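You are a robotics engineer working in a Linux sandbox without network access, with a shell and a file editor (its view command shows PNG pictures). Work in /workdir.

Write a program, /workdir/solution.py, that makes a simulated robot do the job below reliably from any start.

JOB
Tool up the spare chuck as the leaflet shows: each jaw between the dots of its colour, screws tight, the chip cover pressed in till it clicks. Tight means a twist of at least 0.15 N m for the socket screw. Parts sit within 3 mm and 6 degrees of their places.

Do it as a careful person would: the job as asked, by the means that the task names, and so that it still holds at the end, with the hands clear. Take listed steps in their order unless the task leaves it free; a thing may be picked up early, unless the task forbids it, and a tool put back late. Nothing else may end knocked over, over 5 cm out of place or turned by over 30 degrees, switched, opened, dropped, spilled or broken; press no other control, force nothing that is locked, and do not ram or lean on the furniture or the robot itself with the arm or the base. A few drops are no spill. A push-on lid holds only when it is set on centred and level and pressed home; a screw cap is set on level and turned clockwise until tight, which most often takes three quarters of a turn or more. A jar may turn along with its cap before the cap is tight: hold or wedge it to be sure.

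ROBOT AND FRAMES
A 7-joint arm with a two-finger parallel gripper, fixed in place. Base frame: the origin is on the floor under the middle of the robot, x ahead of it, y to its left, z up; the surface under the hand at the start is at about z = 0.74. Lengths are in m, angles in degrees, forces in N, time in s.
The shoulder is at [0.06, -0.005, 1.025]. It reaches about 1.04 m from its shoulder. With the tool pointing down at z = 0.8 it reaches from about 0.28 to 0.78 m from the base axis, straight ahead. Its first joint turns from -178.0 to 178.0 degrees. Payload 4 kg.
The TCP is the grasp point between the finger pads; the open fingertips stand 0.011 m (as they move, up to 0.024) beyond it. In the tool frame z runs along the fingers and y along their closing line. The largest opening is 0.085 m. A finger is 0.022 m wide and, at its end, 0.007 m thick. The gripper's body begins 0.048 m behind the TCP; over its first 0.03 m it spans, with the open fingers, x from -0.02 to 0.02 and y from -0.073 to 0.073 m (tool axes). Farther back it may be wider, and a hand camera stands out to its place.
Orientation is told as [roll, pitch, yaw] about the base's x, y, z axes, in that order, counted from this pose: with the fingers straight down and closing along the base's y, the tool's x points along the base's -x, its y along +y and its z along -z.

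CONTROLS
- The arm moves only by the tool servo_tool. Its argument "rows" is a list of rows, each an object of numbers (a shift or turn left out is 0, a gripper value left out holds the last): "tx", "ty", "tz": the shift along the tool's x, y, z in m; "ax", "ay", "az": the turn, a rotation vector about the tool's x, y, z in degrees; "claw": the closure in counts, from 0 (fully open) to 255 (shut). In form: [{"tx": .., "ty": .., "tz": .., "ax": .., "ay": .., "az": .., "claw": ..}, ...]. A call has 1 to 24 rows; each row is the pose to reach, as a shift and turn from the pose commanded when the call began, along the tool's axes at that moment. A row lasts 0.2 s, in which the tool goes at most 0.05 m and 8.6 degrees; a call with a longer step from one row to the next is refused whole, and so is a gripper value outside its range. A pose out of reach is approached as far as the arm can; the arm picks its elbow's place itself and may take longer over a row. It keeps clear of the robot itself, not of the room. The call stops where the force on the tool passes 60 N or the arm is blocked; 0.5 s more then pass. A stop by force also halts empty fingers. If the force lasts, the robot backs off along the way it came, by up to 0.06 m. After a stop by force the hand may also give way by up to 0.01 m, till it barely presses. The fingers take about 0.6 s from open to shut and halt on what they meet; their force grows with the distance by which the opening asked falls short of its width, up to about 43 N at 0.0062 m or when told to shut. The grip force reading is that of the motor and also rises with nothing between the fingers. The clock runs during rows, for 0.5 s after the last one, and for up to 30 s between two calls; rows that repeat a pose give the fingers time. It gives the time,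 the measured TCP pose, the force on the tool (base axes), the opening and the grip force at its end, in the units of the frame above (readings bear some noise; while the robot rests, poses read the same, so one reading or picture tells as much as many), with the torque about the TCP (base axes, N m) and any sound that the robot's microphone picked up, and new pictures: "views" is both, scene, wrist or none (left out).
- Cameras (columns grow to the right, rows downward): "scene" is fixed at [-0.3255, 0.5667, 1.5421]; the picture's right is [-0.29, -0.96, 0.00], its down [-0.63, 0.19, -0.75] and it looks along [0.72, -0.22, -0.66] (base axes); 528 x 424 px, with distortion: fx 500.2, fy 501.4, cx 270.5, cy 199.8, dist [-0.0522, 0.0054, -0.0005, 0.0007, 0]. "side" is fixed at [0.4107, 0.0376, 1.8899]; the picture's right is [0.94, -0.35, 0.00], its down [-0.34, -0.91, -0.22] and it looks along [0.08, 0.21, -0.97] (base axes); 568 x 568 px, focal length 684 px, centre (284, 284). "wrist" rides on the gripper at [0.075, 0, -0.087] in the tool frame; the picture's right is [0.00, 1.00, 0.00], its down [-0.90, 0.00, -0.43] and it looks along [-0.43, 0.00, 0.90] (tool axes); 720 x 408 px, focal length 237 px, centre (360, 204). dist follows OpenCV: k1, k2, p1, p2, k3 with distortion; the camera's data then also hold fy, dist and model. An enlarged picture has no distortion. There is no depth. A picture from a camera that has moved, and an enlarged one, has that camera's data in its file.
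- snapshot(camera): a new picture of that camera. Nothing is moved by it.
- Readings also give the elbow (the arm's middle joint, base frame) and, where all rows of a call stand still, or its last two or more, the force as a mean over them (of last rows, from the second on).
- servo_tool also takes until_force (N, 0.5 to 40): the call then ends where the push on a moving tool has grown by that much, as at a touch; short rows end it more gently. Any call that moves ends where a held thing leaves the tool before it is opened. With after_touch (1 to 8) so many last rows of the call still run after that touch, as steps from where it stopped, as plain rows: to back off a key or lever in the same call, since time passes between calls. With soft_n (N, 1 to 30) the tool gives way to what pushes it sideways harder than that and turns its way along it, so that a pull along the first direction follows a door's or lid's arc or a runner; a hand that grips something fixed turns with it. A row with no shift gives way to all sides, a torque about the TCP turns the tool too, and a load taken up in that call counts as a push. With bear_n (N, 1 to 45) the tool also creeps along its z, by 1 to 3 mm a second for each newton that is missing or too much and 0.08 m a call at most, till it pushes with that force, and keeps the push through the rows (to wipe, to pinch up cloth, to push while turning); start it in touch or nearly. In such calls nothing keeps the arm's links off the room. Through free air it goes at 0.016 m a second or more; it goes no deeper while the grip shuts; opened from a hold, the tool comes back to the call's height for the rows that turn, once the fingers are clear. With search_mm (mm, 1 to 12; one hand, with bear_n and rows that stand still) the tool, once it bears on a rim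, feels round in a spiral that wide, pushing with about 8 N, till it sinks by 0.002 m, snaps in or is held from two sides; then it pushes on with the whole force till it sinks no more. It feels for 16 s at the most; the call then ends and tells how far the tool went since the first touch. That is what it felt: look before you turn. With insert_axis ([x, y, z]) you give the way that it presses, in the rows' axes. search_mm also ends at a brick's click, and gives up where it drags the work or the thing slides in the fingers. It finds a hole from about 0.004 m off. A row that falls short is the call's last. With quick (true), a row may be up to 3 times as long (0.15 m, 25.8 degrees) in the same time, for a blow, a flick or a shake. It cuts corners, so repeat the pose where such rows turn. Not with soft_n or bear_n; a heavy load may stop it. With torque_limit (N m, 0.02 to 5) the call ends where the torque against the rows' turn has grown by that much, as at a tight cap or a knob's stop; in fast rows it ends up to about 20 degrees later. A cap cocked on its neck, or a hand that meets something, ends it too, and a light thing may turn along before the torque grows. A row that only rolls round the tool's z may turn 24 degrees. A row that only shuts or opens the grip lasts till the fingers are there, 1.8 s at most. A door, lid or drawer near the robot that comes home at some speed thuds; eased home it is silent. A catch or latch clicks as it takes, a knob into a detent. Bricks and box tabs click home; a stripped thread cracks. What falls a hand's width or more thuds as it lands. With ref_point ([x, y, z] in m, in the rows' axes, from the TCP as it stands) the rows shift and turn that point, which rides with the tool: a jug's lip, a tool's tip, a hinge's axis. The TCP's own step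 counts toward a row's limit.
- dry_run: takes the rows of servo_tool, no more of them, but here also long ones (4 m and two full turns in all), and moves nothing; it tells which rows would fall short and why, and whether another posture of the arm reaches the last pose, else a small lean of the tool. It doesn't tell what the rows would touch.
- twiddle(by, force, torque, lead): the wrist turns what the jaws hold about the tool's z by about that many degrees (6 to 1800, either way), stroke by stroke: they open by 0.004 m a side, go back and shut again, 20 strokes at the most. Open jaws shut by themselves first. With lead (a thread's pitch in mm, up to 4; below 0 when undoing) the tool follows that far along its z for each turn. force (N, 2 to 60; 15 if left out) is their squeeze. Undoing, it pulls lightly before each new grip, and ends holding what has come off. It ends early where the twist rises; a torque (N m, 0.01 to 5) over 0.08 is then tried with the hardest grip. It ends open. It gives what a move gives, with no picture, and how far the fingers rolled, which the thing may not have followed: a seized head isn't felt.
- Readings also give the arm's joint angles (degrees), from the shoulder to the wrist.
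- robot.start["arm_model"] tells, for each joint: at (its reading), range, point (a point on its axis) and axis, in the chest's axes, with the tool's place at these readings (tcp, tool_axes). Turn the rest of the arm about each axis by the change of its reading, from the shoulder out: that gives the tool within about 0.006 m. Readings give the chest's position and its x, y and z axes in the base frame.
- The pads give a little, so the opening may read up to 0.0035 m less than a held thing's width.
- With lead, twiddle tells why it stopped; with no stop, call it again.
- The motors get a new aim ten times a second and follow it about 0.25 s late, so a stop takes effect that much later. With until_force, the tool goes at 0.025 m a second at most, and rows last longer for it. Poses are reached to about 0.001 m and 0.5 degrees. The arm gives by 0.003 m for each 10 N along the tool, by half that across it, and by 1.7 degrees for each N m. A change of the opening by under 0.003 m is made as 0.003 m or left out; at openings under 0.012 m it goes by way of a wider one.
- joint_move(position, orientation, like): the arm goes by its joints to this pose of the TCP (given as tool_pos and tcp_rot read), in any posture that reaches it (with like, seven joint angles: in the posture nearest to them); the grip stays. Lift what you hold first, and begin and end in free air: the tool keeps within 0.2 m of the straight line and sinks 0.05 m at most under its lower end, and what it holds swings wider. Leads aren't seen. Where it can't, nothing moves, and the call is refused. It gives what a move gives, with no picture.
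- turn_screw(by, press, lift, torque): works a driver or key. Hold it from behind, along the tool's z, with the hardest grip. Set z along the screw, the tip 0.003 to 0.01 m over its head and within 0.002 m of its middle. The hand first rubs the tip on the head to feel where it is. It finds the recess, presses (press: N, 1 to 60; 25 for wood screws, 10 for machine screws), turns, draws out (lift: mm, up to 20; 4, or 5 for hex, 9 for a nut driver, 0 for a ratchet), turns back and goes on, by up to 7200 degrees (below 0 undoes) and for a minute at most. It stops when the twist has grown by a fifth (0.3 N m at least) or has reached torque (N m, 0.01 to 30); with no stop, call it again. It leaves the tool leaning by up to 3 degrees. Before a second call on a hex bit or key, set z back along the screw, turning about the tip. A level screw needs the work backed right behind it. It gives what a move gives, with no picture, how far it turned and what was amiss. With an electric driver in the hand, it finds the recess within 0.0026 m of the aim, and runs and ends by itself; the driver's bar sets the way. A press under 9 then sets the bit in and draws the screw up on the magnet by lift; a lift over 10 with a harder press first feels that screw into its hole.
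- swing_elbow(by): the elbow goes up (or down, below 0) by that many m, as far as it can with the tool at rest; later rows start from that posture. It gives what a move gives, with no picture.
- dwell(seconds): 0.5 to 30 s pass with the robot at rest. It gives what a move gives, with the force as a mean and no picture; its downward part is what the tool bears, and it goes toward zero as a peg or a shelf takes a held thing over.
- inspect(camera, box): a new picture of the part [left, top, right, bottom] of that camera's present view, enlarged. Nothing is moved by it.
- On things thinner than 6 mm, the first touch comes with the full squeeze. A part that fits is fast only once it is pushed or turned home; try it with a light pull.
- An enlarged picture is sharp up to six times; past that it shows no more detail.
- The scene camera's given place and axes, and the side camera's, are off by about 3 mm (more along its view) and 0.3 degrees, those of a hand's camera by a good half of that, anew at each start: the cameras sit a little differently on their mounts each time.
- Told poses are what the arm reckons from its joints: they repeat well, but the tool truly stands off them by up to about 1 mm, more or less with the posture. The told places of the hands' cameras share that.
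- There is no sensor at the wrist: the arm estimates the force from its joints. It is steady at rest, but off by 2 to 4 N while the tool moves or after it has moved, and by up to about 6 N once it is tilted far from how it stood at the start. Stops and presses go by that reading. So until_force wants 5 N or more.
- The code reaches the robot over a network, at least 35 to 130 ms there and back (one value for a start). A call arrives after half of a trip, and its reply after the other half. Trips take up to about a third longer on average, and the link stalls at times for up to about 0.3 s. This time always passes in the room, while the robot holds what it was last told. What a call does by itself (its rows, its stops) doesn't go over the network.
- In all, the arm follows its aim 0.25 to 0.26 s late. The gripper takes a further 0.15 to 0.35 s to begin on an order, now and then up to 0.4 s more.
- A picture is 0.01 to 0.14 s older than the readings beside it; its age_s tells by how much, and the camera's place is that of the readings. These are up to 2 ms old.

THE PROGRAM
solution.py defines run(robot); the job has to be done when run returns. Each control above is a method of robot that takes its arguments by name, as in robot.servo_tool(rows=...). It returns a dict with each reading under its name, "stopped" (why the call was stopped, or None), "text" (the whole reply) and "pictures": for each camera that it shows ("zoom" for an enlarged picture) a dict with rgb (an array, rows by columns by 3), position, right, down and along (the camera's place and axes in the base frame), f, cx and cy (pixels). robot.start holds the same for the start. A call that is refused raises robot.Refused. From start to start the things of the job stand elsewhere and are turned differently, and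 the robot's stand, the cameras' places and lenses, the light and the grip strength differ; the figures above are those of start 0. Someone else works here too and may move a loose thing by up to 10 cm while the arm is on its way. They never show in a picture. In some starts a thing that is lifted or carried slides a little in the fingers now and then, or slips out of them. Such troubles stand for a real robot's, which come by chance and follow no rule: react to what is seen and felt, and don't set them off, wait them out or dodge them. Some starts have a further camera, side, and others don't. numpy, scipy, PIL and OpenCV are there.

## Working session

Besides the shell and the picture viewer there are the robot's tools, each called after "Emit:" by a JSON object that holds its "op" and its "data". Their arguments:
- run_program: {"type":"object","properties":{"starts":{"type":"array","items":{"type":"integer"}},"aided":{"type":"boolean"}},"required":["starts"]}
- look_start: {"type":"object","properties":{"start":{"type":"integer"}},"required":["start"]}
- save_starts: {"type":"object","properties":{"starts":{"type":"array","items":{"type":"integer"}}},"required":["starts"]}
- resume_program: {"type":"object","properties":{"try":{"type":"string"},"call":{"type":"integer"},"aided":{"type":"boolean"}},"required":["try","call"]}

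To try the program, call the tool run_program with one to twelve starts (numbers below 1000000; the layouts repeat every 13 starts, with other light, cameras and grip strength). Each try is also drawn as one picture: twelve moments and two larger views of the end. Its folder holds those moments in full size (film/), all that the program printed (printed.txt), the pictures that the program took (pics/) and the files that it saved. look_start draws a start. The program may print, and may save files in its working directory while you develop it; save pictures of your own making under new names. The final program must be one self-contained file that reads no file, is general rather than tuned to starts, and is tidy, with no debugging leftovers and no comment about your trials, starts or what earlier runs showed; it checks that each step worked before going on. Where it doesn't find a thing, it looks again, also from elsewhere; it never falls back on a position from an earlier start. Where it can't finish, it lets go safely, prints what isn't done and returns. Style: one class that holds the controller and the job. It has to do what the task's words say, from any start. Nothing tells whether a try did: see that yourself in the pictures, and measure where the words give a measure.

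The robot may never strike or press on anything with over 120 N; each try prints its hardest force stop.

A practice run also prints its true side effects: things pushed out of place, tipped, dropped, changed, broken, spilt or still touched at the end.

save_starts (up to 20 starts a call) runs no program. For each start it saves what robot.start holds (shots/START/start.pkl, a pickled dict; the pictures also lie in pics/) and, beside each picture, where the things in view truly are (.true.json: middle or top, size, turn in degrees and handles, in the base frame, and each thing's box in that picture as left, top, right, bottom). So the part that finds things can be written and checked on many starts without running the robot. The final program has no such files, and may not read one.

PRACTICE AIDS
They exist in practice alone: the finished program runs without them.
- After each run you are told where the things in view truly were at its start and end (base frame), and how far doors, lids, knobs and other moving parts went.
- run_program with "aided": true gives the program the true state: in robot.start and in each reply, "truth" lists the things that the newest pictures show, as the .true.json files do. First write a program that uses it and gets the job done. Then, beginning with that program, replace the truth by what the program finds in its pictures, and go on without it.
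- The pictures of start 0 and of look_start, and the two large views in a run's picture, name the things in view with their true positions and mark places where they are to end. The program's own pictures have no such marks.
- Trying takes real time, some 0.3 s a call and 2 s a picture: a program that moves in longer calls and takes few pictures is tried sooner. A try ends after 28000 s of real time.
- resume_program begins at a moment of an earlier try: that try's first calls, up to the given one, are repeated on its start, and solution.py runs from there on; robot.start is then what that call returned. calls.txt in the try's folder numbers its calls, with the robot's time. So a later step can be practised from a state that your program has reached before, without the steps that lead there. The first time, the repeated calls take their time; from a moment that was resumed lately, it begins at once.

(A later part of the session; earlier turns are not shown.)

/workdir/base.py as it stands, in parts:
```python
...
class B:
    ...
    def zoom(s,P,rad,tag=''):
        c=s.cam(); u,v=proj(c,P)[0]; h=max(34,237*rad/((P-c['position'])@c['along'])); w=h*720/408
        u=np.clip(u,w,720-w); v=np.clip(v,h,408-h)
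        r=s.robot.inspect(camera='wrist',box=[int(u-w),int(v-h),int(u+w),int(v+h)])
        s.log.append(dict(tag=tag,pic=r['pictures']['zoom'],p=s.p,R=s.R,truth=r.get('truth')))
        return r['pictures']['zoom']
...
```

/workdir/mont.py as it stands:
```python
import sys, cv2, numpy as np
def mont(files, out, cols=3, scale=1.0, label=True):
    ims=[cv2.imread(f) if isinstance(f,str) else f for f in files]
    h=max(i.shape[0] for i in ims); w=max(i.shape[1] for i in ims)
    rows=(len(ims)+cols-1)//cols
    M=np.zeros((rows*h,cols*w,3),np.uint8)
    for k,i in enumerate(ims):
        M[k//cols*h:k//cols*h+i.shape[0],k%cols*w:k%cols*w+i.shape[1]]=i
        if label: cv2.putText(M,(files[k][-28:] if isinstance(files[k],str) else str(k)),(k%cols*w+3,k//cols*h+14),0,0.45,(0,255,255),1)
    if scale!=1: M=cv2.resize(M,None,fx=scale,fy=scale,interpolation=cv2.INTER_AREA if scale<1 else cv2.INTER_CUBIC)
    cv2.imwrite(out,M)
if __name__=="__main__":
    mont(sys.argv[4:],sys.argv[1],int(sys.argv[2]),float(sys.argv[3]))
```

```bash
cd /workdir && cat src/d_motion.py
```

```text
    # ------------------------------------------------------------ the arm

    def read(self, reply):
        self.reply = reply
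        self.tool = pose(reply["tool_pos"], *reply["tcp_rot"]) @ TOOL_DOWN
        return reply

    def joints(self, tools):
        """Joint angles with the elbow on top, for one tool pose or many, and whether the arm is at ease there."""
        upper, fore, hand = self.links
        tools = np.reshape(tools, (-1, 4, 4))
        wrist = tools[:, :3, 3] - hand * tools[:, :3, 2] - self.shoulder
        span = norm(wrist, axis=1)
        bend = np.arccos(((span ** 2 - upper ** 2 - fore ** 2) / (2 * upper * fore)).clip(-1, 1))
        lift = np.arccos(wrist[:, 2] / span) - np.arctan2(fore * np.sin(bend), upper + fore * np.cos(bend))
        base = np.arctan2(wrist[:, 1], wrist[:, 0])
        forearm = Rotation.from_euler("ZY", np.c_[base, lift + bend]).as_matrix()
        rest = forearm.transpose(0, 2, 1) @ tools[:, :3, :3]
        angles = np.degrees(np.c_[base, lift, 0 * base, bend, -np.arctan2(rest[:, 1, 2], rest[:, 0, 2]),
                                  np.arccos(rest[:, 2, 2].clip(-1, 1)), np.arctan2(rest[:, 2, 1], rest[:, 2, 0])])
        low, high = (-165, -100, -1, 20, -100, 18, -160), (165, 110, 1, 138, 100, 110, 160)
        return angles, ((angles > low) & (angles < high)).all(1)

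    def posture(self, angles):
        """The tool pose at these joint angles, with the elbow on top."""
        base, lift, _, bend, roll, nod, turn = angles
        frame = pose(self.shoulder, pitch=lift, yaw=base)
        upper, fore, hand = (length * UP for length in self.links)
        frame = frame @ pose(upper, pitch=bend) @ pose(fore, pitch=nod, yaw=-roll)
        return frame @ pose(hand, yaw=180 - turn)

    def within_reach(self, tool, inward=0.0):
        """The pose, drawn toward the robot by this much, or by as much as the arm needs to reach it."""
        wrist = tool[:3, 3] - self.links[2] * tool[:3, 2] - self.shoulder
        longest = np.sqrt(max(0.04, (0.98 * sum(self.links[:2])) ** 2 - wrist[2] ** 2))
        return shifted(tool, -along(heading(wrist)) * max(inward, norm(wrist[:2]) - longest))

    def send(self, poses, claws=None, start=None, **options):
        """One servo call through these poses. start is the pose last commanded, where that is known."""
        back = inv(self.tool if start is None else start)
        rows = [dict(zip(("tx", "ty", "tz", "ax", "ay", "az"), np.r_[step[:3, 3], turn_of(step)].tolist()))
                for step in back @ np.array(poses)]
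        for index, counts in (claws or {}).items():
            rows[index]["claw"] = counts
        return self.read(self.robot.servo_tool(rows=rows, **options))

    def follow(self, corners, step=0.045, opening=None, **options):
        """Moves along straight lines through these poses and comes to rest. False if it was stopped."""
        path, start = [self.tool], self.tool
        for corner in corners:
            first = path[-1]
            move = inv(first) @ corner
            count = int(max(norm(move[:3, 3]) / step, norm(turn_of(move)) / 8.3)) + 1
            path += [first @ twisted(move[:3, 3] * k / count, turn_of(move) * k / count) for k in range(1, count + 1)]
        path = path[1:] + path[-1:]
        for index in range(0, len(path), 21):
            stretch = path[index:index + 21]
            if self.send(stretch, None if opening is None else {0: claw(opening)}, start, **options)["stopped"]:
                return False
            start = stretch[-1]
        return True

    def set_fingers(self, opening):
        self.send([self.tool], {0: claw(opening)})
        return self.reply["opening"]

    def ease(self):
        """Takes the push off whatever the tool bears on."""
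        for _ in range(3):
            push = self.reply["wrist_force"][2]
            if push < 6:
                return
            self.follow([shifted(self.tool, UP * min(0.008, (push - 2) * 0.4 * MM))])

    # ------------------------------------------------------------ keeping clear

    @staticmethod
    def room(tool, boxes, things):
        """The gap between the hand's boxes and some placed shapes, up to 0.03 m."""
        centres, halves = boxes.mean(1), np.ptp(boxes, axis=1) / 2
        corners = apply(tool, box_corners(boxes))
        gap = 0.03
        for form, at in things:
            into_hand = inv(tool) @ at
            near = norm((np.abs(apply(into_hand, form.middle) - centres) - halves).clip(0), axis=1) < form.radius + gap
            if near.any():
                points = apply(into_hand, form.points)[:, None]
                gap = min(gap, (np.abs(points - centres[near]) - halves[near]).max(2).min(),
                          distance(form, apply(inv(at), corners[near].reshape(-1, 3))).min())
        return gap

    def burden(self, opening=None):
        """The boxes of the hand and of what it holds."""
        boxes = hand_boxes(self.reply["opening"] if opening is None else opening)
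        if self.held is None:
            return boxes
        corners = apply(self.held.hold, self.held.form.every)
        return np.vstack([boxes, [(corners.min(0), corners.max(0))]])

    def route(self, goal, boxes):
        """Poses that lead to the goal: up, across on a way that is free of the known things, and down."""
        things = self.obstacles()
        corners = box_corners(boxes).reshape(-1, 3)
        best = (-1, None)
        for level, inward in sorted(product((0.06, 0.09, 0.115, 0.14, 0.18, 0.29), (0, 0.08, 0.16)), key=sum):
            ends = [self.within_reach(shifted(end, UP * max(0, self.bench + level - apply(end, corners)[:, 2].min())),
                                      inward) for end in (self.tool, goal)]
            first, last = self.joints(ends)[0]
            first[6] += 360 * round((self.reply["joint angles"][6] - first[6]) / 360)
            fine = [self.posture(first + (last - first) * share) for share in np.linspace(0, 1, 9)]
            steps = [inv(a) @ b for a, b in zip(fine, fine[1:])]
            count = int(8 * max(max(norm(step[:3, 3]) / 0.042, norm(turn_of(step)) / 7.9) for step in steps)) + 1
            path = []
            for share in np.linspace(0, 1, count + 1):
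                tool = self.posture(first + (last - first) * share)
                tool[2, 3] = (1 - share) * ends[0][2, 3] + share * ends[1][2, 3]
                tool[2, 3] += max(0, self.bench + level - apply(tool, corners)[:, 2].min())
                path.append(self.within_reach(tool))
            gap = min(self.room(tool, boxes, things) for tool in path)
            for end, top in ((self.tool, path[0]), (goal, path[-1])):
                legs = [shifted(end, (top - end)[:3, 3] * share) for share in (0.15, 0.3, 0.5, 0.75)]
                if min(self.room(tool, boxes, things) for tool in legs) < min(0.004, self.room(end, boxes, things) - MM):
                    gap = min(gap, 0)
            best = max(best, (gap, path), key=lambda option: option[0])
            if gap > 0.018:
                break
        if best[0] < 0.003:
            raise RuntimeError("there is no free way for the hand")
        moves = [tool for tool, before in zip(best[1], [self.tool] + best[1]) if np.abs(tool - before).max() > MM]
        return moves + [goal]

    def go(self, goal, opening=None):
        """Travels to a pose in free air."""
        if abs(self.reply["joint angles"][2]) > 15:
            self.read(self.robot.swing_elbow(by=0.3))
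        widest = None if opening is None else max(opening, self.reply["opening"])
        arrived = self.follow(self.route(goal, self.burden(widest)), opening=opening)
        self.check_hold()
        if not arrived or norm((self.tool - goal)[:3, 3]) > 0.006 or norm(turn_of(inv(goal) @ self.tool)) > 3:
            raise RuntimeError("the arm did not arrive: " + str(self.reply["stopped"]))

    def align(self, goal, point):
        """Brings a point that rides with the tool exactly to its place, taking up the joints' play from one side."""
        lead = 0.002 * along(heading(goal[:3, 3] - self.shoulder) + 90) + 0.005 * UP
        self.follow([shifted(goal, lead)])
        for share in (0.5, 0):
            self.follow([shifted(self.tool, apply(goal, point) + share * lead - apply(self.tool, point))])

    # ------------------------------------------------------------ looking

    def picture(self, box):
        reply = self.robot.inspect(camera="wrist", box=[int(side) for side in box])
        return self.develop(reply["pictures"]["zoom"], self.tool, self.reply["opening"])

    def look(self, point, radius):
        """An enlarged picture of what lies within a radius of a point."""
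        local = apply(inv(self.tool @ self.mount), point)
        half = np.clip(CAMERA_FOCAL * radius / local[2], 34, 204) * CAMERA_SIZE / CAMERA_SIZE[1]
        centre = np.clip(local[:2] / local[2] * CAMERA_FOCAL + CAMERA_SIZE / 2, half, CAMERA_SIZE - half)
        return self.picture(np.r_[centre - half, centre + half])

    def view_from(self, point, height, yaw, offset=0.03):
        """Moves to where the camera sees a point from above, with the hand turned as near to this yaw as it can."""
        boxes, things = hand_boxes(FULL_OPENING), self.obstacles()
        for turn, rise in product(sorted(range(-180, 180, 20), key=abs), (0, 0.06)):
            tool = pose(point + (height + rise) * UP, yaw=yaw + turn) @ TOOL_DOWN @ pose((-offset, 0, 0))
            tool = self.within_reach(tool)
            if self.joints(tool)[1][0] and self.room(tool, boxes, things) > 0.02:
                return self.go(tool, FULL_OPENING)
        raise RuntimeError("there is no place to look from")

    def yaw(self):
        """The hand's present turn about the vertical."""
        return heading(self.tool[:3, 1]) - 90

    def arc_pose(self, azimuth, radius=0.58, height=0.31):
        place = np.r_[self.shoulder[:2], self.bench + height] + radius * along(azimuth)
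        return pose(place, yaw=azimuth - 90) @ TOOL_DOWN

    def sweep(self, azimuths, radius=0.58):
        """Pictures of the bench from a high arc round the robot."""
        views = []
        for azimuth in azimuths:
            self.go(self.arc_pose(azimuth, radius), FULL_OPENING)
            views.append(self.picture((130, 0, 630, 283)))
        return views

    def review(self, views):
        """Brings the list of loose parts up to date with some pictures; returns the parts that they show."""
        found = []
        for part in sorted((part for view in views for part in self.detect(view)), key=lambda part: -part.score):
            if all(norm(middle(part) - middle(other)) > 0.014 + 0.012 * (part.form is KEY) * (other.form is POST)
                   for other in found):
                found.append(part)
        blockers = self.obstacles(loose=False)

        def gone(part):
            if any(norm(middle(part) - middle(other)) < 0.014 for other in found):
                return True
            shows = [view for view in views if self.in_sight(view, apply(part.at, part.form.every), blockers).all()]
            return any(view.colours["wood"][self.silhouette(view, [(part.form, part.at)])].mean() > 0.9
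                       for view in shows)
        self.loose = found + [part for part in self.loose if not gone(part)]
        return found

    def survey(self):
        """Finds the chuck, the other fixed things and the parts, and calibrates the camera on the chuck."""
        scene = self.robot.start["pictures"]["scene"]
        watched = scene["position"] + scene["along"] * (BENCH - scene["position"][2]) / scene["along"][2]
        azimuths = heading(watched - self.shoulder) + np.arange(-48, 49, 16)
        azimuths = azimuths[::-1] if heading(self.tool[:3, 3]) > azimuths.mean() else azimuths
        first = self.arc_pose(azimuths[0])
        self.read(self.robot.joint_move(
            position=first[:3, 3].tolist(), orientation=[0, 0, float(wrapped(azimuths[0] - 90))],
            like=self.joints(first)[0][0].tolist()))
        views = self.sweep(azimuths)
        found = self.spot_chuck(views)
        if not found:
            views = self.sweep(range(-120, 121, 16), 0.55)
            found = self.spot_chuck(views)
        if not found:
            raise RuntimeError("the chuck was not found")
        self.chuck, self.stations = found
        self.fixtures = self.find_fixtures(views)
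        centre = self.chuck[:3, 3]
        near = []
        for turn, height in ((-130, 0.13), (-45, 0.09), (45, 0.13), (130, 0.09)):
            self.view_from(centre, height, heading(centre - self.shoulder) + 180 + turn, 0.04)
            near.append(self.look(centre, 0.075))
        for _ in range(2):
            self.chuck, share = self.fit(near, CHUCK, self.chuck, (2, 2, 1.5, 0, 0, 1), self.chuck, calibrate=True)
        if share < 0.25:
            raise RuntimeError("the chuck could not be measured")
        self.bench = self.chuck[2, 3] - 0.07
        self.fixtures, self.spots = self.find_fixtures(views), self.find_spots(views)
        self.review(views)
```

```bash
cd /workdir && cat src/e_job.py
```

```text
    # ------------------------------------------------------------ choosing a grasp

    @staticmethod
    def grasps(part):
        """Ways to take a part as it lies: (cost, tool pose, width, the spot pinched in the part's frame)."""
        for rank, (axis, width, spot, depths) in enumerate(KINDS[part.kind].grips):
            slides = (0, 7, -7)
            if axis is not None:
                yaws = [heading(part.at[:3, axis])] if abs(part.at[2, axis]) < 0.3 else []
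            elif lean(part.at) < 15:
                yaws, slides = np.arange(0, 180, 15) + heading(part.at[:3, 1]), (0,)
            else:
                yaws = [heading(part.at[:3, 2]) + 90]
            spot = np.array(spot) * MM
            for yaw, side, tilt in product(yaws, (-90, 90), TILTS):
                frame = pose(apply(part.at, spot), pitch=tilt, yaw=yaw + side) @ TOOL_DOWN
                for (order, depth), slide in product(enumerate(depths), slides):
                    tool = shifted(frame, frame[:3, :3] @ (slide * MM, 0, depth * MM - fingertip(width * MM)))
                    yield 6 * min(rank, 7) + 7 * order + 0.4 * abs(tilt) + 3 * abs(slide), tool, width * MM, spot

    def grasp_room(self, part, tool, width):
        """The cost of a grasp's tightness, and the opening to come in with; an endless cost if it is blocked."""
        others, tip = self.obstacles(but=part), fingertip(width)
        if apply(tool, box_corners(hand_boxes(width)))[..., 2].min() < self.bench + 1.2 * MM:
            return np.inf, None
        for extra, spare in ((0, 0.012), (12, 0.006)):
            boxes = hand_boxes(width + spare, tip)
            gap = self.room(tool, boxes, others)
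            if gap < 1.2 * MM or self.room(tool, boxes, [(part.form, part.at)]) < MM:
                continue
            ways = [tool @ pose((0, 0, -back)) for back in (0.015, 0.04, 0.08)]
            ways += [shifted(tool, UP * rise) for rise in (0.015, 0.035)]
            gap = min(gap, *(self.room(way, boxes, others) for way in ways))
            if gap > 1.2 * MM:
                return extra + 4 * max(0, 6 - gap / MM), width + spare
        return np.inf, None

    def release_room(self, part, tool, width):
        """The cost of the tightness where a part is let go; endless if the hand does not fit there."""
        boxes, others = hand_boxes(width + 0.005, fingertip(width)), self.obstacles(but=part)
        gap = apply(tool, box_corners(boxes))[..., 2].min() - self.bench
        for rise in (0, 0.015, 0.04):
            gap = min(gap, self.room(shifted(tool, UP * rise), boxes, others)) if gap > 0.8 * MM else gap
        return 3 * max(0, 4 - gap / MM) if gap > 0.8 * MM else np.inf

    def plan(self, part, places, suits=lambda place: True):
        """The best grasp that takes a part from where it lies to one of these poses that suits, or None."""
        if not places:
            return None
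        costs, tools, widths, spots = map(np.array, zip(*self.grasps(part)))
        angles, fine = self.joints(tools)
        lifted, backed = tools.copy(), tools @ pose((0, 0, -0.08))
        lifted[:, 2, 3] += 0.035
        fine &= self.joints(lifted)[1] & self.joints(backed)[1]
        costs = costs + 0.04 * np.abs(angles[:, 6] - self.reply["joint angles"][6])
        for before in self.failed:
            costs += 40 * ((np.abs(tools - before)[:, :3, :3].max((1, 2)) < 0.5)
                           & (norm((tools - before)[:, :3, 3], axis=1) < 0.03))
        same = [pose(part.form.middle, *turn) @ pose(-part.form.middle) for turn in KINDS[part.kind].same]
        seats = np.array([place @ turn for place in places for turn in same])
        holds = inv(part.at) @ tools
        picks, drops = np.nonzero(fine[:, None] & (holds[:, :3, 2] @ seats[:, 2, :3].T < -0.45)
                                  & (np.abs(holds[:, :3, 1] @ seats[:, 2, :3].T) < 0.3))
        goals = seats[drops] @ holds[picks]
        if not len(goals):
            return None
        raised = goals.copy()
        raised[:, 2, 3] += 0.04
        there, fine = self.joints(goals)
        totals = (costs[picks] + 0.8 * np.degrees(np.arccos(-goals[:, 2, 2].clip(-1, 1)))
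                  + 0.04 * np.abs(there[:, 6] - angles[picks, 6]) + 0.3 * (45 - there[:, 3]).clip(0))
        totals[~(fine & self.joints(raised)[1])] = np.inf
        best, taking, leaving, suiting = Record(cost=np.inf), {}, {}, {}
        for index in np.argsort(totals):
            if totals[index] >= best.cost or len(taking) + len(leaving) > (500 if best.cost < np.inf else 2500):
                break
            pick, key = picks[index], (goals[index].round(4) + 0.0).tobytes()
            if pick not in taking:
                taking[pick] = self.grasp_room(part, tools[pick], widths[pick])
            cost = totals[index] + taking[pick][0]
            if cost < best.cost:
                if key not in leaving:
                    leaving[key] = self.release_room(part, goals[index], widths[pick])
                which = drops[index] // len(same)
                if cost + leaving[key] < best.cost and which not in suiting:
                    suiting[which] = suits(places[which])
                if cost + leaving[key] < best.cost and suiting[which]:
                    best = Record(cost=cost + leaving[key], part=part, tool=tools[pick], width=widths[pick],
                                  spot=spots[pick], opening=taking[pick][1], place=seats[drops[index]])
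        return best if best.cost < np.inf else None

    def free_spots(self, part):
        """A few spots on the bench, well clear of everything else and not far from the part."""
        others = self.obstacles(but=part)

        def merit(spot):
            gap = min(distance(form, apply(inv(at), [spot + 0.01 * UP]))[0] for form, at in others)
            return min(gap, 0.09) - 0.1 * norm(spot - middle(part)) if gap > 0.045 else -1
        spots = []
        for spot in sorted(self.spots, key=merit, reverse=True):
            if merit(spot) > -1 and all(norm(spot - other) > 0.09 for other in spots):
                spots.append(spot)
        return spots[:4]

    def detour(self, part, seat):
        """A grasp that takes a part to a place from which it gets to its seat more easily, or None."""
        rests, spots = KINDS[part.kind].rests, self.free_spots(part)

        def places(rest):
            turns = 1 if KINDS[part.kind].same is ANY_YAW and rest[1] == 0 else 12
            return [pose(spot, yaw=30 * turn) @ resting(part.form, *rest) for spot in spots for turn in range(turns)]

        def leads_on(place, goals):
            at, part.at = part.at, place
            plan = self.plan(part, goals)
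            part.at = at
            return plan is not None
        if part.form is SCREW:
            ready = [pose(hole) for hole in self.holder_holes()
                     if all(norm((other.at[:3, 3] - hole)[:2]) > 0.03 for other in self.loose)]
        else:
            ready = places(rests[0])
        plan = self.plan(part, [place for place in ready if leads_on(place, [seat])])
        for rest in rests:
            if plan is None:
                plan = self.plan(part, places(rest), lambda place: leads_on(place, [seat] + ready))
        return plan

    def best_plan(self, parts, seat, near=None):
        """The best way to get one of these parts to a seat, straight or by a detour; None if there is none."""
        for planner in (lambda part: self.plan(part, [seat]), lambda part: self.detour(part, seat)):
            plans = [plan for part in parts if (plan := planner(part))]
            if plans:
                return min(plans, key=lambda plan: plan.cost - 40 * plan.part.score
                           + (0 if near is None else 500 * norm(middle(plan.part) - near)))
        return None

    # ------------------------------------------------------------ picking up

    def choose(self, kind, seat):
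        """The grasp for the handiest loose part of a kind; looks round if none is known."""
        centre = heading(self.chuck[:3, 3] - self.shoulder)
        for radius in (None, 0.58, 0.45, 0.64):
            if radius:
                self.review(self.sweep(centre + np.arange(-64, 65, 16) + 80 * (0.58 - radius), radius))
            parts = sorted((part for part in self.loose if part.kind == kind), key=lambda part: -part.score)
            if plan := self.best_plan(parts[:4], seat):
                return plan
        raise RuntimeError("it cannot be taken as it lies" if parts else "it was not found")

    def fetch(self, kind, seat):
        """Looks closely at a part, grips it and lifts it. Returns the pose to which it is to be brought."""
        plan = self.choose(kind, seat)
        for _ in range(4):
            part = plan.part
            self.go(plan.tool @ pose((0, 0, -0.08)), plan.opening)
            seen = self.review([self.look(middle(part), 0.055)])
            if not any(other.kind == kind and norm(middle(other) - middle(part)) < 0.02 for other in seen):
                self.loose = [other for other in self.loose if other is not part]
                self.failed.append(plan.tool)
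                seen = self.review([self.look(middle(part), 0.14)])
            plan = self.best_plan([other for other in seen if other.kind == kind], seat, middle(part))
            if plan is None:
                plan = self.choose(kind, seat)
                continue
            step = inv(self.tool) @ plan.tool
            if norm(middle(plan.part) - middle(part)) < 0.02 and norm(step[:2, 3]) < 0.02 and norm(turn_of(step)) < 25:
                return self.grip(plan)
        raise RuntimeError("it could not be seen well enough to take it")

    def grip(self, plan):
        part, above = plan.part, plan.tool @ pose((0, 0, -0.06))
        self.follow([above], opening=plan.opening)
        arrived = self.follow([plan.tool], 0.005, until_force=12)
        if not arrived or not -0.0045 < self.set_fingers(0) - plan.width < 0.0025:
            self.set_fingers(plan.opening)
            self.follow([above])
            self.failed.append(plan.tool)
            raise RuntimeError("the fingers did not get hold of it")
        error = (inv(plan.tool) @ self.tool)[:3, 3] * (1, 0, 1)
        part.hold = shifted(inv(plan.tool) @ part.at, -error)
        part.width, part.spot = plan.width, plan.spot
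        self.held = part
        self.loose = [other for other in self.loose if other is not part]
        self.follow([shifted(self.tool, 0.035 * UP)], 0.012)
        self.check_hold()
        return plan.place

    def check_hold(self):
        """Raises if the held part has left the fingers, and notes where to look for it."""
        if self.held is not None and self.reply["opening"] < self.held.width - 0.0055:
            self.lost, self.held = self.tool[:3, 3].copy(), None
            raise RuntimeError("it slipped out of the fingers")

    # ------------------------------------------------------------ putting in

    def measure_hold(self):
        """Sees how the held part really sits in the fingers."""
        part = self.held
        at = self.tool @ part.hold
        view = self.look(apply(at, part.form.middle), 0.8 * part.form.radius)
        axes = self.tool @ pose(apply(part.hold, part.spot))
        at, share = self.fit([view], part.form, at, (1, 0.3, 0.3, 0.5, 1.5, 0.5), axes)
        if share > 0.25:
            part.hold = inv(self.tool) @ at

    def measure_seat(self, place):
        """A seat in the chuck or the holder as the camera sees it from here, which takes the arm's errors out."""
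        part = self.held
        form, at, slack = CHUCK, self.chuck, (0.7, 0.7, 0.2, 0, 0, 0.2)
        if not self.on_chuck(place):
            form, at, slack = HOLDER, next(at for form, at in self.fixtures if form is HOLDER), (2, 2, 0, 0, 0, 1)
        view = self.look(place[:3, 3] + 0.01 * UP, 0.06)
        blockers = [(other.form, other.at) for other in self.fitted] + [(part.form, self.tool @ part.hold)]
        seen, share = self.fit([view], form, at, slack, pose(place[:3, 3]), blockers)
        return seen @ inv(at) @ place if share > 0.2 else place

    def on_chuck(self, at):
        return norm((at - self.chuck)[:2, 3]) < 0.085

    def tool_for(self, place):
        """The tool pose that brings the held part to a place; a round part keeps its turn."""
        part = self.held
        if KINDS[part.kind].same is ANY_YAW:
            move = turn_of(inv(place) @ self.tool @ part.hold)
            place = place @ pose(yaw=move[2])
        return place @ inv(part.hold)

    def insert(self, place):
        """Brings the held part over its seat and slides it in, feeling for the hole if it catches."""
        part = self.held
        stroke = KINDS[part.kind].stroke * MM
        self.go(shifted(place @ inv(part.hold), (stroke + 0.012) * UP))
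        for _ in range(3):
            self.measure_hold()
            goal = self.tool_for(self.measure_seat(place))
            self.align(shifted(goal, (stroke + 0.003) * UP), apply(inv(goal), place[:3, 3]))
            self.check_hold()
            for _ in range(2):
                if self.tool[2, 3] - goal[2, 3] > 0.004:
                    self.ease()
                    self.follow([shifted(self.tool, (goal - self.tool)[2, 3] * UP)], 0.004, until_force=8)
            if self.tool[2, 3] - goal[2, 3] > 0.004:
                self.read(self.robot.servo_tool(rows=[{}] * 3, bear_n=10, search_mm=4,
                                                insert_axis=(-self.tool[2, :3]).tolist()))
            self.check_hold()
            if self.tool[2, 3] - goal[2, 3] < 0.004:
                return
            self.follow([shifted(self.tool, 0.016 * UP)])
            self.check_hold()
        raise RuntimeError("it does not go in")

    def set_down(self, place):
        """Puts the held part on the bench or into the holder, to take it anew."""
        if self.held.form is SCREW and self.holder_hole(place[:3, 3], MM) is not None:
            self.insert(place)
        else:
            self.go(shifted(place @ inv(self.held.hold), 0.015 * UP))
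            self.measure_hold()
            goal = self.tool_for(place)
            self.follow([shifted(goal, 0.008 * UP)])
            self.follow([shifted(self.tool, (goal - self.tool)[2, 3] * UP)], 0.003, until_force=6)
            self.check_hold()
        part = self.let_go()
        part.at = place
        self.loose.append(part)

    def press_home(self):
        """Presses the held cover down until it clicks."""
        for force in (30, 36, 42):
            reply = self.read(self.robot.servo_tool(rows=[{}] * 15, bear_n=force,
                                                    insert_axis=(-self.tool[2, :3]).tolist()))
            if "snap" in reply["text"] or "click" in reply["text"]:
                return
        raise RuntimeError("it did not click")

    def let_go(self):
        """Opens the fingers a little and lifts them off the part, which is returned."""
        part, self.held = self.held, None
        self.ease()
        part.at = self.tool @ part.hold
        self.set_fingers(part.width + 0.005)
        self.follow([shifted(self.tool, 0.04 * UP)], 0.015)
        return part

    def sits(self, form, place):
        """Whether a picture from above shows a shape at this place."""
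        centre = apply(place, form.middle)
        self.view_from(centre, 0.1, self.yaw(), 0.01)
        blockers = [(other.form, other.at) for other in self.fitted if norm(middle(other) - centre) > 0.02]
        at, share = self.fit([self.look(centre, 0.03)], form, place, (1.2, 1.2, 0, 0, 0, 1.5),
                             blockers=blockers + [(CHUCK, self.chuck)])
        return share > 0.25 and norm(apply(at, form.middle) - centre) < 0.0015

    def fit_part(self, kind, seat):
        """Takes a part of this kind, puts it into its seat and sees that it sits."""
        for _ in range(4):
            place = self.fetch(kind, seat)
            if self.on_chuck(place):
                break
            self.set_down(place)
        else:
            raise RuntimeError("it could not be brought into a handy position")
        self.insert(place)
        if kind == "chip cover":
            self.press_home()
        part = self.let_go()
        if not self.sits(part.form, seat):
            raise RuntimeError("it does not sit in its place")
        part.at = seat
        self.fitted.append(part)
        return part

    # ------------------------------------------------------------ tightening

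    def tighten(self, screw, station):
        """Runs a screw down with the fingers, in short strokes beside the jaw's step, until it is tight."""
        tip, wide, swing = fingertip(0.013), claw(0.019), 26
        axis = station @ pose((0.066, 0, 0.0293 + tip))
        hands = [pose((0.0045, 0, 0), yaw=yaw) @ TOOL_DOWN for yaw in (0, 180)]
        hand = min(hands, key=lambda hand: abs(self.joints(axis @ hand)[0][0, 6]))
        self.go(shifted(axis @ hand, 0.03 * UP), 0.021)
        self.align(shifted(axis @ hand, 0.016 * UP), apply(inv(hand), (0, 0, 0)))
        if not self.follow([shifted(self.tool, UP * (axis[2, 3] - self.tool[2, 3]))], 0.004, until_force=10):
            raise RuntimeError("the fingers do not get round the screw's head")
        last = 0

        def turn(*steps):
            """Each step is an angle to turn to or, in a list, a closure of the fingers. Returns the reply."""
            nonlocal last
            start, poses, claws = axis @ pose(yaw=last) @ hand, [], {}
            for step in steps:
                if isinstance(step, list):
                    claws[len(poses)] = step[0]
                    angles = [last]
                else:
                    angles = np.linspace(last, step, int(abs(step - last) / 20) + 2)[1:]
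                    last = step
                poses += [axis @ pose(yaw=angle) @ hand for angle in angles]
            if self.send(poses, claws, start, quick=True)["stopped"]:
                raise RuntimeError("turning was stopped: " + self.reply["stopped"])
            return self.reply

        def twist_at(angle):
            """The twist that the screw bears when the fingers have turned to this angle."""
            turn([wide], min(angle + 14, swing + 2), [255])
            loaded = turn(angle)["ft_torque"][2]
            return loaded - turn([wide])["ft_torque"][2]

        turn(swing)
        for _ in range(9):
            turn(*[[255], -swing, [wide], swing] * 3)
        angles = np.linspace(swing, -swing, 5)
        for _ in range(30):
            widths = [turn([wide], swing, [255])["opening"]] + [turn(angle)["opening"] for angle in angles[1:]]
            if max(widths - np.minimum.accumulate(widths)) > 0.5 * MM:  # the head stands and pries the fingers apart
                for lag in (9, 14, 4):
                    angle = np.clip((angles[np.argmin(widths)] - lag + 30) % 60 - 30, -swing - 1, swing - 2)
                    if twist_at(angle) >= TIGHT:
                        turn(0)
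                        self.follow([shifted(self.tool, 0.035 * UP)], 0.015)
                        screw.at = station @ pose((0.066, 0, 0.003))
                        if not self.sits(SCREW, screw.at):
                            raise RuntimeError("the screw is stuck above the jaw")
                        return
        turn([wide], 0)
        raise RuntimeError("the screw does not get tight")

    # ------------------------------------------------------------ the job

    def recover(self):
        """After a mishap: lets go of anything held, and gets the hand clear."""
        if self.held is not None:
            self.let_go()
        self.follow([self.within_reach(shifted(self.tool, 0.04 * UP))])

    def attempt(self, name, action, *arguments):
        """Does a step, again if it goes wrong. Returns its result; raises if it never works."""
        for _ in range(5):
            try:
                return action(*arguments)
            except (RuntimeError, self.robot.Refused) as trouble:
                reason = trouble
                print(f"{name}: {trouble}")
                self.recover()
        raise RuntimeError(f"{name}: {reason}")

    def work(self):
        self.attempt("finding the chuck", self.survey)
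        stations = {colour: self.chuck @ pose(yaw=angle) for colour, angle in self.stations.items()}
        self.attempt("chip cover", self.fit_part, "chip cover", self.chuck @ KINDS["chip cover"].seat)
        for step in ("jaw key", "jaw", "screw", "stop post"):
            kinds = {colour: f"{colour} jaw" if step == "jaw" else step for colour in stations}
            for colour in sorted(stations, key=lambda colour: -norm(
                    (stations[colour] @ KINDS[kinds[colour]].seat)[:3, 3] - self.shoulder)):
                kind, station = kinds[colour], stations[colour]
                part = self.attempt(f"{step} ({colour})", self.fit_part, kind, station @ KINDS[kind].seat)
                if step == "screw":
                    self.attempt(f"tightening ({colour})", self.tighten, part, station)
        self.view_from(self.chuck[:3, 3], 0.2, self.yaw())


def run(robot):
    ChuckSetter(robot).work()
```

```bash
cd /workdir && cat src/z_dev.py build.py off.py ed.py
```

```text
# ================================================================ development layer
import sys, pickle, time, traceback, os
np.set_printoptions(precision=4, suppress=True, linewidth=200)
DEV = __DEV__
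FORMS = {id(v): k for k, v in list(globals().items()) if isinstance(v, Record) and hasattr(v, "planes")}


class Spy:
    def __init__(self, robot):
        self.inner, self.start, self.Refused, self.n, self.t = robot, robot.start, robot.Refused, DEV.get("call", 0), 0.0
        self.truth = robot.start.get("truth", [])
        self.log = open("trace.txt", "w", buffering=1)
        self.peak = 0

    def __getattr__(self, name):
        def call(**kw):
            self.n += 1
            try:
                r = getattr(self.inner, name)(**kw)
            except self.Refused as e:
                print(self.n, name, "REFUSED", e, file=self.log)
                raise
            self.t = r.get("time", self.t)
            if r.get("truth"):
                self.truth = r["truth"]
            short = {k: (len(v) if k == "rows" else v) for k, v in kw.items() if k not in ("insert_axis", "like")}
            extra = [l for l in r.get("text", "").split("\n") if not l.startswith(("time", "tool_pos", "tcp_rot", "wrist_force", "ft_torque", "opening", "grip_force", "joint", "elbow", "chest", "truth"))]
            print(self.n, name, short, "t", r.get("time"), np.round(r.get("tool_pos", []), 4), np.round(r.get("tcp_rot", []), 1), "F", r.get("wrist_force"), "Tz", r.get("ft_torque", [0, 0, 0])[2], "op", r.get("opening"), "STOP " + str(r["stopped"]) if r.get("stopped") else "", " ".join(extra)[:200] if name != "inspect" else "", file=self.log)
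            return r
        return call


def short(a):
    if isinstance(a, np.ndarray):
        if a.shape == (4, 4):
            return "<%s %s>" % (np.round(a[:3, 3], 4), np.round(Rotation.from_matrix(a[:3, :3]).as_euler("xyz", degrees=True), 1))
        return str(np.round(a, 4))
    if isinstance(a, Record):
        if hasattr(a, "planes"):
            return FORMS.get(id(a), "?")
        if hasattr(a, "kind"):
            return "%s@%s/l%d/s%.2f" % (a.kind, np.round(middle(a), 4), lean(a.at), getattr(a, "score", 0))
        if hasattr(a, "tool") and hasattr(a, "part"):
            return "plan(%s cost %.0f tilt %.0f open %.3f tool %s)" % (short(a.part), a.cost, lean(a.tool), a.opening, short(a.tool))
        return "view"
    if isinstance(a, (list, tuple)):
        return "[" + ", ".join(short(x) for x in a) + "]"
    return "%.3f" % a if isinstance(a, float) else str(a)


class Dev(ChuckSetter):
    depth = 0

    def say(self, *a):
        print("%4d %6.1f %s" % (self.robot.n, self.robot.t, "  " * self.depth), *a)

    def picture(self, box):
        reply = self.robot.inspect(camera="wrist", box=[int(side) for side in box])
        pic = reply["pictures"]["zoom"]
        view = self.develop(pic, self.tool, self.reply["opening"])
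        view.rgb, view.n = pic["rgb"], self.robot.n
        small = {k: v for k, v in pic.items() if k != "rgb"}
        small["png"] = cv2.imencode(".png", pic["rgb"])[1]
        with open("views.pkl", "ab") as f:
            pickle.dump(dict(n=view.n, pic=small, tool=self.tool, opening=self.reply["opening"], mount=self.mount, truth=self.robot.truth), f)
        return view

    def draw(self, view, things, tag, blockers=()):
        im = view.rgb[..., ::-1].copy()
        for form, at in things:
            for u, w in self.project(view, self.outline(view, form, at, blockers)[0]):
                cv2.circle(im, (int(u * 16), int(w * 16)), 14, (0, 255, 0), -1, cv2.LINE_AA, 4)
        os.makedirs("ov", exist_ok=True)
        cv2.imwrite("ov/%04d_%s.jpg" % (view.n, tag), im)

    def fit(self, views, form, guess, slack, axes=None, blockers=(), calibrate=False):
        at, share = super().fit(views, form, guess, slack, axes, blockers, calibrate)
        who = sys._getframe(1).f_code.co_name
        if who not in ("confirm", "<listcomp>", "best_fit", "spot_chuck"):
            ax = pose(apply(guess, form.middle)) if axes is None else axes
            move = inv(ax) @ at @ inv(guess) @ ax
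            self.say("fit", who, FORMS.get(id(form)), "share %.2f" % share, "mm", np.round(move[:3, 3] * 1000, 2), "deg", np.round(turn_of(move), 2))
            self.draw(views[0], [(form, at)], who + "_" + FORMS.get(id(form), ""), blockers)
        return at, share

    def detect(self, view):
        parts = super().detect(view)
        self.draw(view, [(p.form, p.at) for p in parts], "detect")
        return parts

    def state(self):
        def pack(p):
            return None if p is None else dict(vars(p), form=FORMS[id(p.form)])
        d = {k: v for k, v in vars(self).items() if k not in ("robot", "reply", "tool", "depth")}
        for k in ("fitted", "loose"):
            d[k] = [pack(p) for p in d[k]]
        d["held"] = pack(d["held"])
        d["fixtures"] = [(FORMS[id(f)], at) for f, at in d["fixtures"]]
        return d

    def restore(self, d):
        def unpack(p):
            return None if p is None else Record(**dict(p, form=globals()[p["form"]]))
        d = dict(d)
        for k in ("fitted", "loose"):
            d[k] = [unpack(p) for p in d[k]]
        d["held"] = unpack(d["held"])
        d["fixtures"] = [(globals()[f], at) for f, at in d["fixtures"]]
        vars(self).update(d)

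    def attempt(self, name, *a, **k):
        with open("states.pkl", "ab") as f:
            pickle.dump((self.robot.n, name, self.state()), f)
        return super().attempt(name, *a, **k)

    if DEV.get("notight"):
        def tighten(self, screw, *a):
            screw.tight = True


def traced(name):
    inner = getattr(Dev, name)

    def outer(self, *a, **k):
        self.say(">", name, *[short(x) for x in a if not callable(x)][:3])
        self.depth += 1
        t0 = time.process_time()
        try:
            r = inner(self, *a, **k)
        except Exception as e:
            self.depth -= 1
            self.say("! FAIL", name, repr(e))
            raise
        self.depth -= 1
        if r is not None:
            self.say("<", name, short(r)[:900], "cpu %.1f" % (time.process_time() - t0))
        return r
    setattr(Dev, name, outer)


for _n in __TRACED__:
    if hasattr(Dev, _n):
        traced(_n)


def run(robot):
    real = sys.stdout
    sys.stdout = open("out.txt", "w", buffering=1)
    try:
        job = Dev(Spy(robot))
        if DEV.get("state"):
            job.restore(pickle.loads(DEV["state"]))
        exec(DEV.get("code", "job.work()"), dict(globals(), job=job))
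        print("END", job.robot.n, job.robot.t)
    except BaseException:
        traceback.print_exc(file=sys.stdout)
    sys.stdout = real
    lines = open("out.txt").read().split("\n")
    print("\n".join(l[:150] for l in lines if l and not l[:4].strip().isdigit())[-700:])
"""build.py final | dev [notight] [code=...] [state=runs/X:call]"""
import sys,pickle
def records(path):
    with open(path,'rb') as f:
        while True:
            try: yield pickle.load(f)
            except EOFError: return
if __name__=='__main__':
    src=''.join(open(f'/workdir/src/{f}.py').read() for f in 'a_geometry b_kinds c_vision d_motion e_job'.split())
    if sys.argv[1]=='dev':
        D={}
        for a in sys.argv[2:]:
            k,_,v=a.partition('='); D[k]=v or True
        if 'codefile' in D: D['code']=open(D.pop('codefile')).read()
        if 'state' in D:
            run,call=D['state'].split(':'); D['call']=int(call)
            D['state']=pickle.dumps([s for n,name,s in records(run+'/states.pkl') if n<=int(call)][-1])
        T='survey review choose fetch grip insert press_home let_go sits fit_part tighten recover attempt set_down regrasp put_aside inspect_work rearrange search check_work run_down'.split()
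        src+=open('/workdir/src/z_dev.py').read().replace('__DEV__',repr(D)).replace('__TRACED__',repr(T))
    compile(src,'s','exec'); open('/workdir/solution.py','w').write(src); print(len(src.split('\n')),'lines')
import pickle,sys,time,numpy as np,cv2
from mont import mont
np.set_printoptions(precision=3,suppress=True,linewidth=200)
def load(files='a_geometry b_kinds c_vision d_motion e_job'):
    g={}; exec(compile(''.join(open(f'/workdir/src/{f}.py').read() for f in files.split()),'prog','exec'),g); return g
globals().update(load())
def blank():
    s=ChuckSetter.__new__(ChuckSetter); s.mount=CAMERA_MOUNT; s.wood=np.array([.28,-.38,4.75]); s.bench=BENCH; s.fixtures=[]; s.fitted=[]; s.loose=[]; s.shoulder=np.array([.06,0,1.025]); return s
def viewof(s,e,opening=.085):
    T=np.eye(4); T[:3,:3]=e['R']; T[:3,3]=e['p']; v=s.develop(e['pic'],T,opening); v.rgb=e['pic']['rgb']; return v
def overlay(s,v,things,blockers=(),k=1):
    im=cv2.resize(v.rgb[...,::-1],None,fx=k,fy=k,interpolation=cv2.INTER_CUBIC).copy()
    for f,at in things:
        for u,w in (s.project(v,s.outline(v,f,at,blockers)[0])+.5)*k-.5: cv2.circle(im,(int(u*16),int(w*16)),12,(0,255,0),-1,cv2.LINE_AA,4)
    return im
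NAME={'jaw key':'jaw key','top jaw':'jaw','stop post':'stop post','socket screw':'screw','chip cover':'chip cover'}
from build import records
S0=pickle.load(open('/workdir/shots/0/start.pkl','rb'))
class R0: start=S0
def replay(run,call=10**9):
    """A controller in the state of the last step begun at or before the call, and the run's pictures by call number."""
    import glob
    run=glob.glob(f'/workdir/runs/{run}')[0]
    s=ChuckSetter(R0); d=dict([x for n,_,x in records(run+'/states.pkl') if n<=call][-1])
    un=lambda p: None if p is None else Record(**dict(p,form=globals()[p['form']]))
    for k in ('fitted','loose'): d[k]=[un(p) for p in d[k]]
    d['held']=un(d['held']); d['fixtures']=[(globals()[f],at) for f,at in d['fixtures']]; vars(s).update(d)
    return s,{e['n']:e for e in records(run+'/views.pkl')}
def vw(s,e):
    pic=dict(e['pic'],rgb=cv2.imdecode(e['pic']['png'],1)); v=s.develop(pic,e['tool'],e['opening']); v.rgb=pic['rgb']; return v
PAL=dict(red=(0,0,255),orange=(0,128,255),blue=(255,0,0),yellow=(0,255,255),dark=(60,0,60),grey=(200,200,200),wood=(40,80,120),paper=(255,255,255))
def masks(v):
    im=np.zeros_like(v.rgb); im[:]=(0,90,0)
    for c in ('wood','paper','grey','dark','red','orange','blue','yellow'): im[v.colours[c]]=PAL[c]
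    return im
def show(ps): return [(p.kind,middle(p).round(4).tolist(),round(lean(p.at)),round(p.match,2),round(p.share,2)) for p in ps]
def sub(p,a,b):
    p='/workdir/src/'+p+'.py'; s=open(p).read(); assert s.count(a)==1,(p,a,s.count(a)); open(p,'w').write(s.replace(a,b))
```

```bash
cd /workdir && grep -n "attempt" runs/013_start1/out.txt | grep ">" | cut -c1-120; ls runs/013_start1; cat seg.sh; ls pics | head -30
```

```text
1:   0    0.0  > attempt finding the chuck
7:  29   52.0  > attempt chip cover chip cover <[ 0.5095 -0.2491  0.802 ] [   0.     0.  -119.9]>
28:  52   92.0  > attempt jaw key (red) jaw key <[ 0.5495 -0.2491  0.813 ] [0.  0.  0.1]>
48:  69  114.4  > attempt jaw key (yellow) jaw key <[ 0.4895 -0.2838  0.813 ] [   0.     0.  -119.9]>
68:  87  140.7  > attempt jaw key (blue) jaw key <[ 0.4894 -0.2145  0.813 ] [  0.    0.  120.1]>
88: 105  166.8  > attempt jaw (red) red jaw <[ 0.5755 -0.249   0.82  ] [0.  0.  0.1]>
108: 123  193.3  > attempt jaw (yellow) yellow jaw <[ 0.4766 -0.3063  0.82  ] [   0.     0.  -119.9]>
128: 143  224.6  > attempt jaw (blue) blue jaw <[ 0.4764 -0.192   0.82  ] [  0.    0.  120.1]>
148: 162  253.7  > attempt screw (red) screw <[ 0.5755 -0.249   0.8195] [0.  0.  0.1]>
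170: 183  285.6  > attempt tightening (red) screw@[ 0.5755 -0.249   0.836 ]/l0/s1.38 <[ 0.5095 -0.2491  0.81  ] [0.  0. 
172: 183  285.6  > attempt screw (yellow) screw <[ 0.4766 -0.3063  0.8195] [   0.     0.  -119.9]>
192: 200  310.0  > attempt tightening (yellow) screw@[ 0.4766 -0.3063  0.836 ]/l0/s1.33 <[ 0.5095 -0.2491  0.81  ] [   0
194: 200  310.0  > attempt screw (blue) screw <[ 0.4764 -0.192   0.8195] [  0.    0.  120.1]>
250: 246  382.6  > attempt tightening (blue) screw@[ 0.4764 -0.192   0.836 ]/l0/s1.29 <[ 0.5095 -0.2491  0.81  ] [  0.  
252: 246  382.6  > attempt stop post (yellow) stop post <[ 0.5396 -0.3011  0.798 ] [   0.     0.  -119.9]>
272: 263  406.1  > attempt stop post (red) stop post <[ 0.5394 -0.1971  0.798 ] [0.  0.  0.1]>
292: 280  431.1  > attempt stop post (blue) stop post <[ 0.4494 -0.2492  0.798 ] [  0.    0.  120.1]>
calls.txt
film
film.png
out.txt
ov
pics
printed.txt
solution.py
states.pkl
trace.txt
views.pkl
#!/bin/bash
# seg.sh run from to [o|t]
d=$(ls -d /workdir/runs/$1)
if [ "$4" != t ]; then awk -v a=$2 -v b=$3 '$1+0>=a && $1+0<=b' $d/out.txt | grep -v -e '> review' -e '> sits' -e '> fetch' -e '< fetch' -e '> choose' -e '> fit_part' -e '< fit_part' -e '< attempt' -e '> let_go' -e '< grip' | sed -e 's/  */ /g' | cut -c1-${W:-200}; fi
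if [ "$4" != o ]; then awk -v a=$2 -v b=$3 '$1+0>=a && $1+0<=b' $d/trace.txt | grep -v inspect | sed -e "s/servo_tool //; s/'//g; s/  */ /g; s/mean force: [^]]*]//; s/the force on the tool changed by as much as was asked.*/FORCE/" | cut -c1-${W:-200}; fi
m.png
s101.png
s102.png
s103.png
s104.png
s105.png
s106.png
s107.png
s108.png
s109.png
s110.png
s111.png
s112.png
tmp.png
```

View /workdir/start0/pics/000_scene.png

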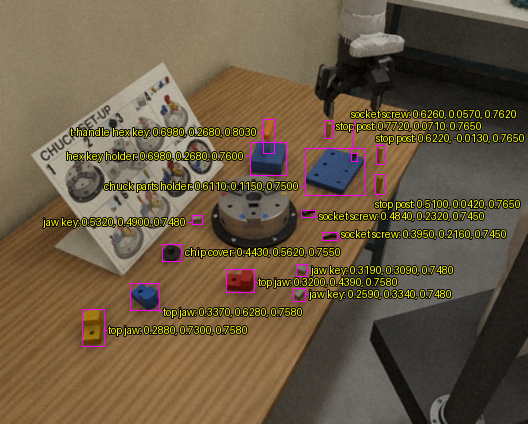

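```bash
cd /workdir && ls runs; ls runs/001_start0/pics runs/002_start0/pics 2>/dev/null | head -40
```

```text
002_start0
003_start0
005_start0
006_start0
007_start101
007_start102
007_start103
007_start104
007_start105
007_start106
007_start107
007_start108
007_start109
007_start110
007_start111
007_start112
008_start0
009_start0
010_start0
011_start0
012_start0
013_start0
013_start1
013_start10
013_start11
013_start12
013_start2
013_start3
013_start4
013_start5
013_start6
013_start7
013_start8
runs/002_start0/pics:
000_scene.json
000_scene.png
000_side.json
000_side.png
000_wrist.json
000_wrist.png
001_zoom.json
001_zoom.png
002_zoom.json
002_zoom.png
003_zoom.json
003_zoom.png
004_zoom.json
004_zoom.png
005_zoom.json
005_zoom.png
006_zoom.json
006_zoom.png
```

```bash
cd /workdir && python3 -c "
import cv2,glob
for f in sorted(glob.glob('runs/002_start0/pics/*zoom.png')+glob.glob('runs/003_start0/pics/*.png')): print(f,cv2.imread(f).shape)
" | head -40; python3 mont.py pics/m.png 3 0.7 runs/002_start0/pics/00[1-6]_zoom.png
```

```text
runs/002_start0/pics/001_zoom.png (568, 568, 3)
runs/002_start0/pics/002_zoom.png (568, 568, 3)
runs/002_start0/pics/003_zoom.png (568, 568, 3)
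runs/002_start0/pics/004_zoom.png (425, 528, 3)
runs/002_start0/pics/005_zoom.png (425, 528, 3)
runs/002_start0/pics/006_zoom.png (408, 720, 3)
runs/003_start0/pics/000_scene.png (424, 528, 3)
runs/003_start0/pics/000_side.png (568, 568, 3)
runs/003_start0/pics/000_wrist.png (408, 720, 3)
runs/003_start0/pics/002_zoom.png (408, 720, 3)
runs/003_start0/pics/004_zoom.png (408, 720, 3)
runs/003_start0/pics/007_zoom.png (408, 720, 3)
runs/003_start0/pics/009_zoom.png (408, 720, 3)
runs/003_start0/pics/010_wrist.png (408, 720, 3)
runs/003_start0/pics/011_zoom.png (425, 528, 3)
runs/003_start0/pics/017_zoom.png (408, 720, 3)
runs/003_start0/pics/021_zoom.png (408, 720, 3)
runs/003_start0/pics/026_zoom.png (408, 720, 3)
runs/003_start0/pics/031_zoom.png (408, 720, 3)
runs/003_start0/pics/035_zoom.png (408, 720, 3)
runs/003_start0/pics/039_zoom.png (408, 720, 3)
runs/003_start0/pics/044_zoom.png (408, 720, 3)
runs/003_start0/pics/049_zoom.png (408, 720, 3)
runs/003_start0/pics/054_zoom.png (408, 720, 3)
runs/003_start0/pics/058_zoom.png (408, 720, 3)
runs/003_start0/pics/063_zoom.png (408, 720, 3)
runs/003_start0/pics/068_zoom.png (408, 720, 3)
runs/003_start0/pics/073_zoom.png (408, 720, 3)
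runs/003_start0/pics/077_zoom.png (408, 720, 3)
runs/003_start0/pics/082_zoom.png (408, 720, 3)
runs/003_start0/pics/086_zoom.png (408, 720, 3)
```

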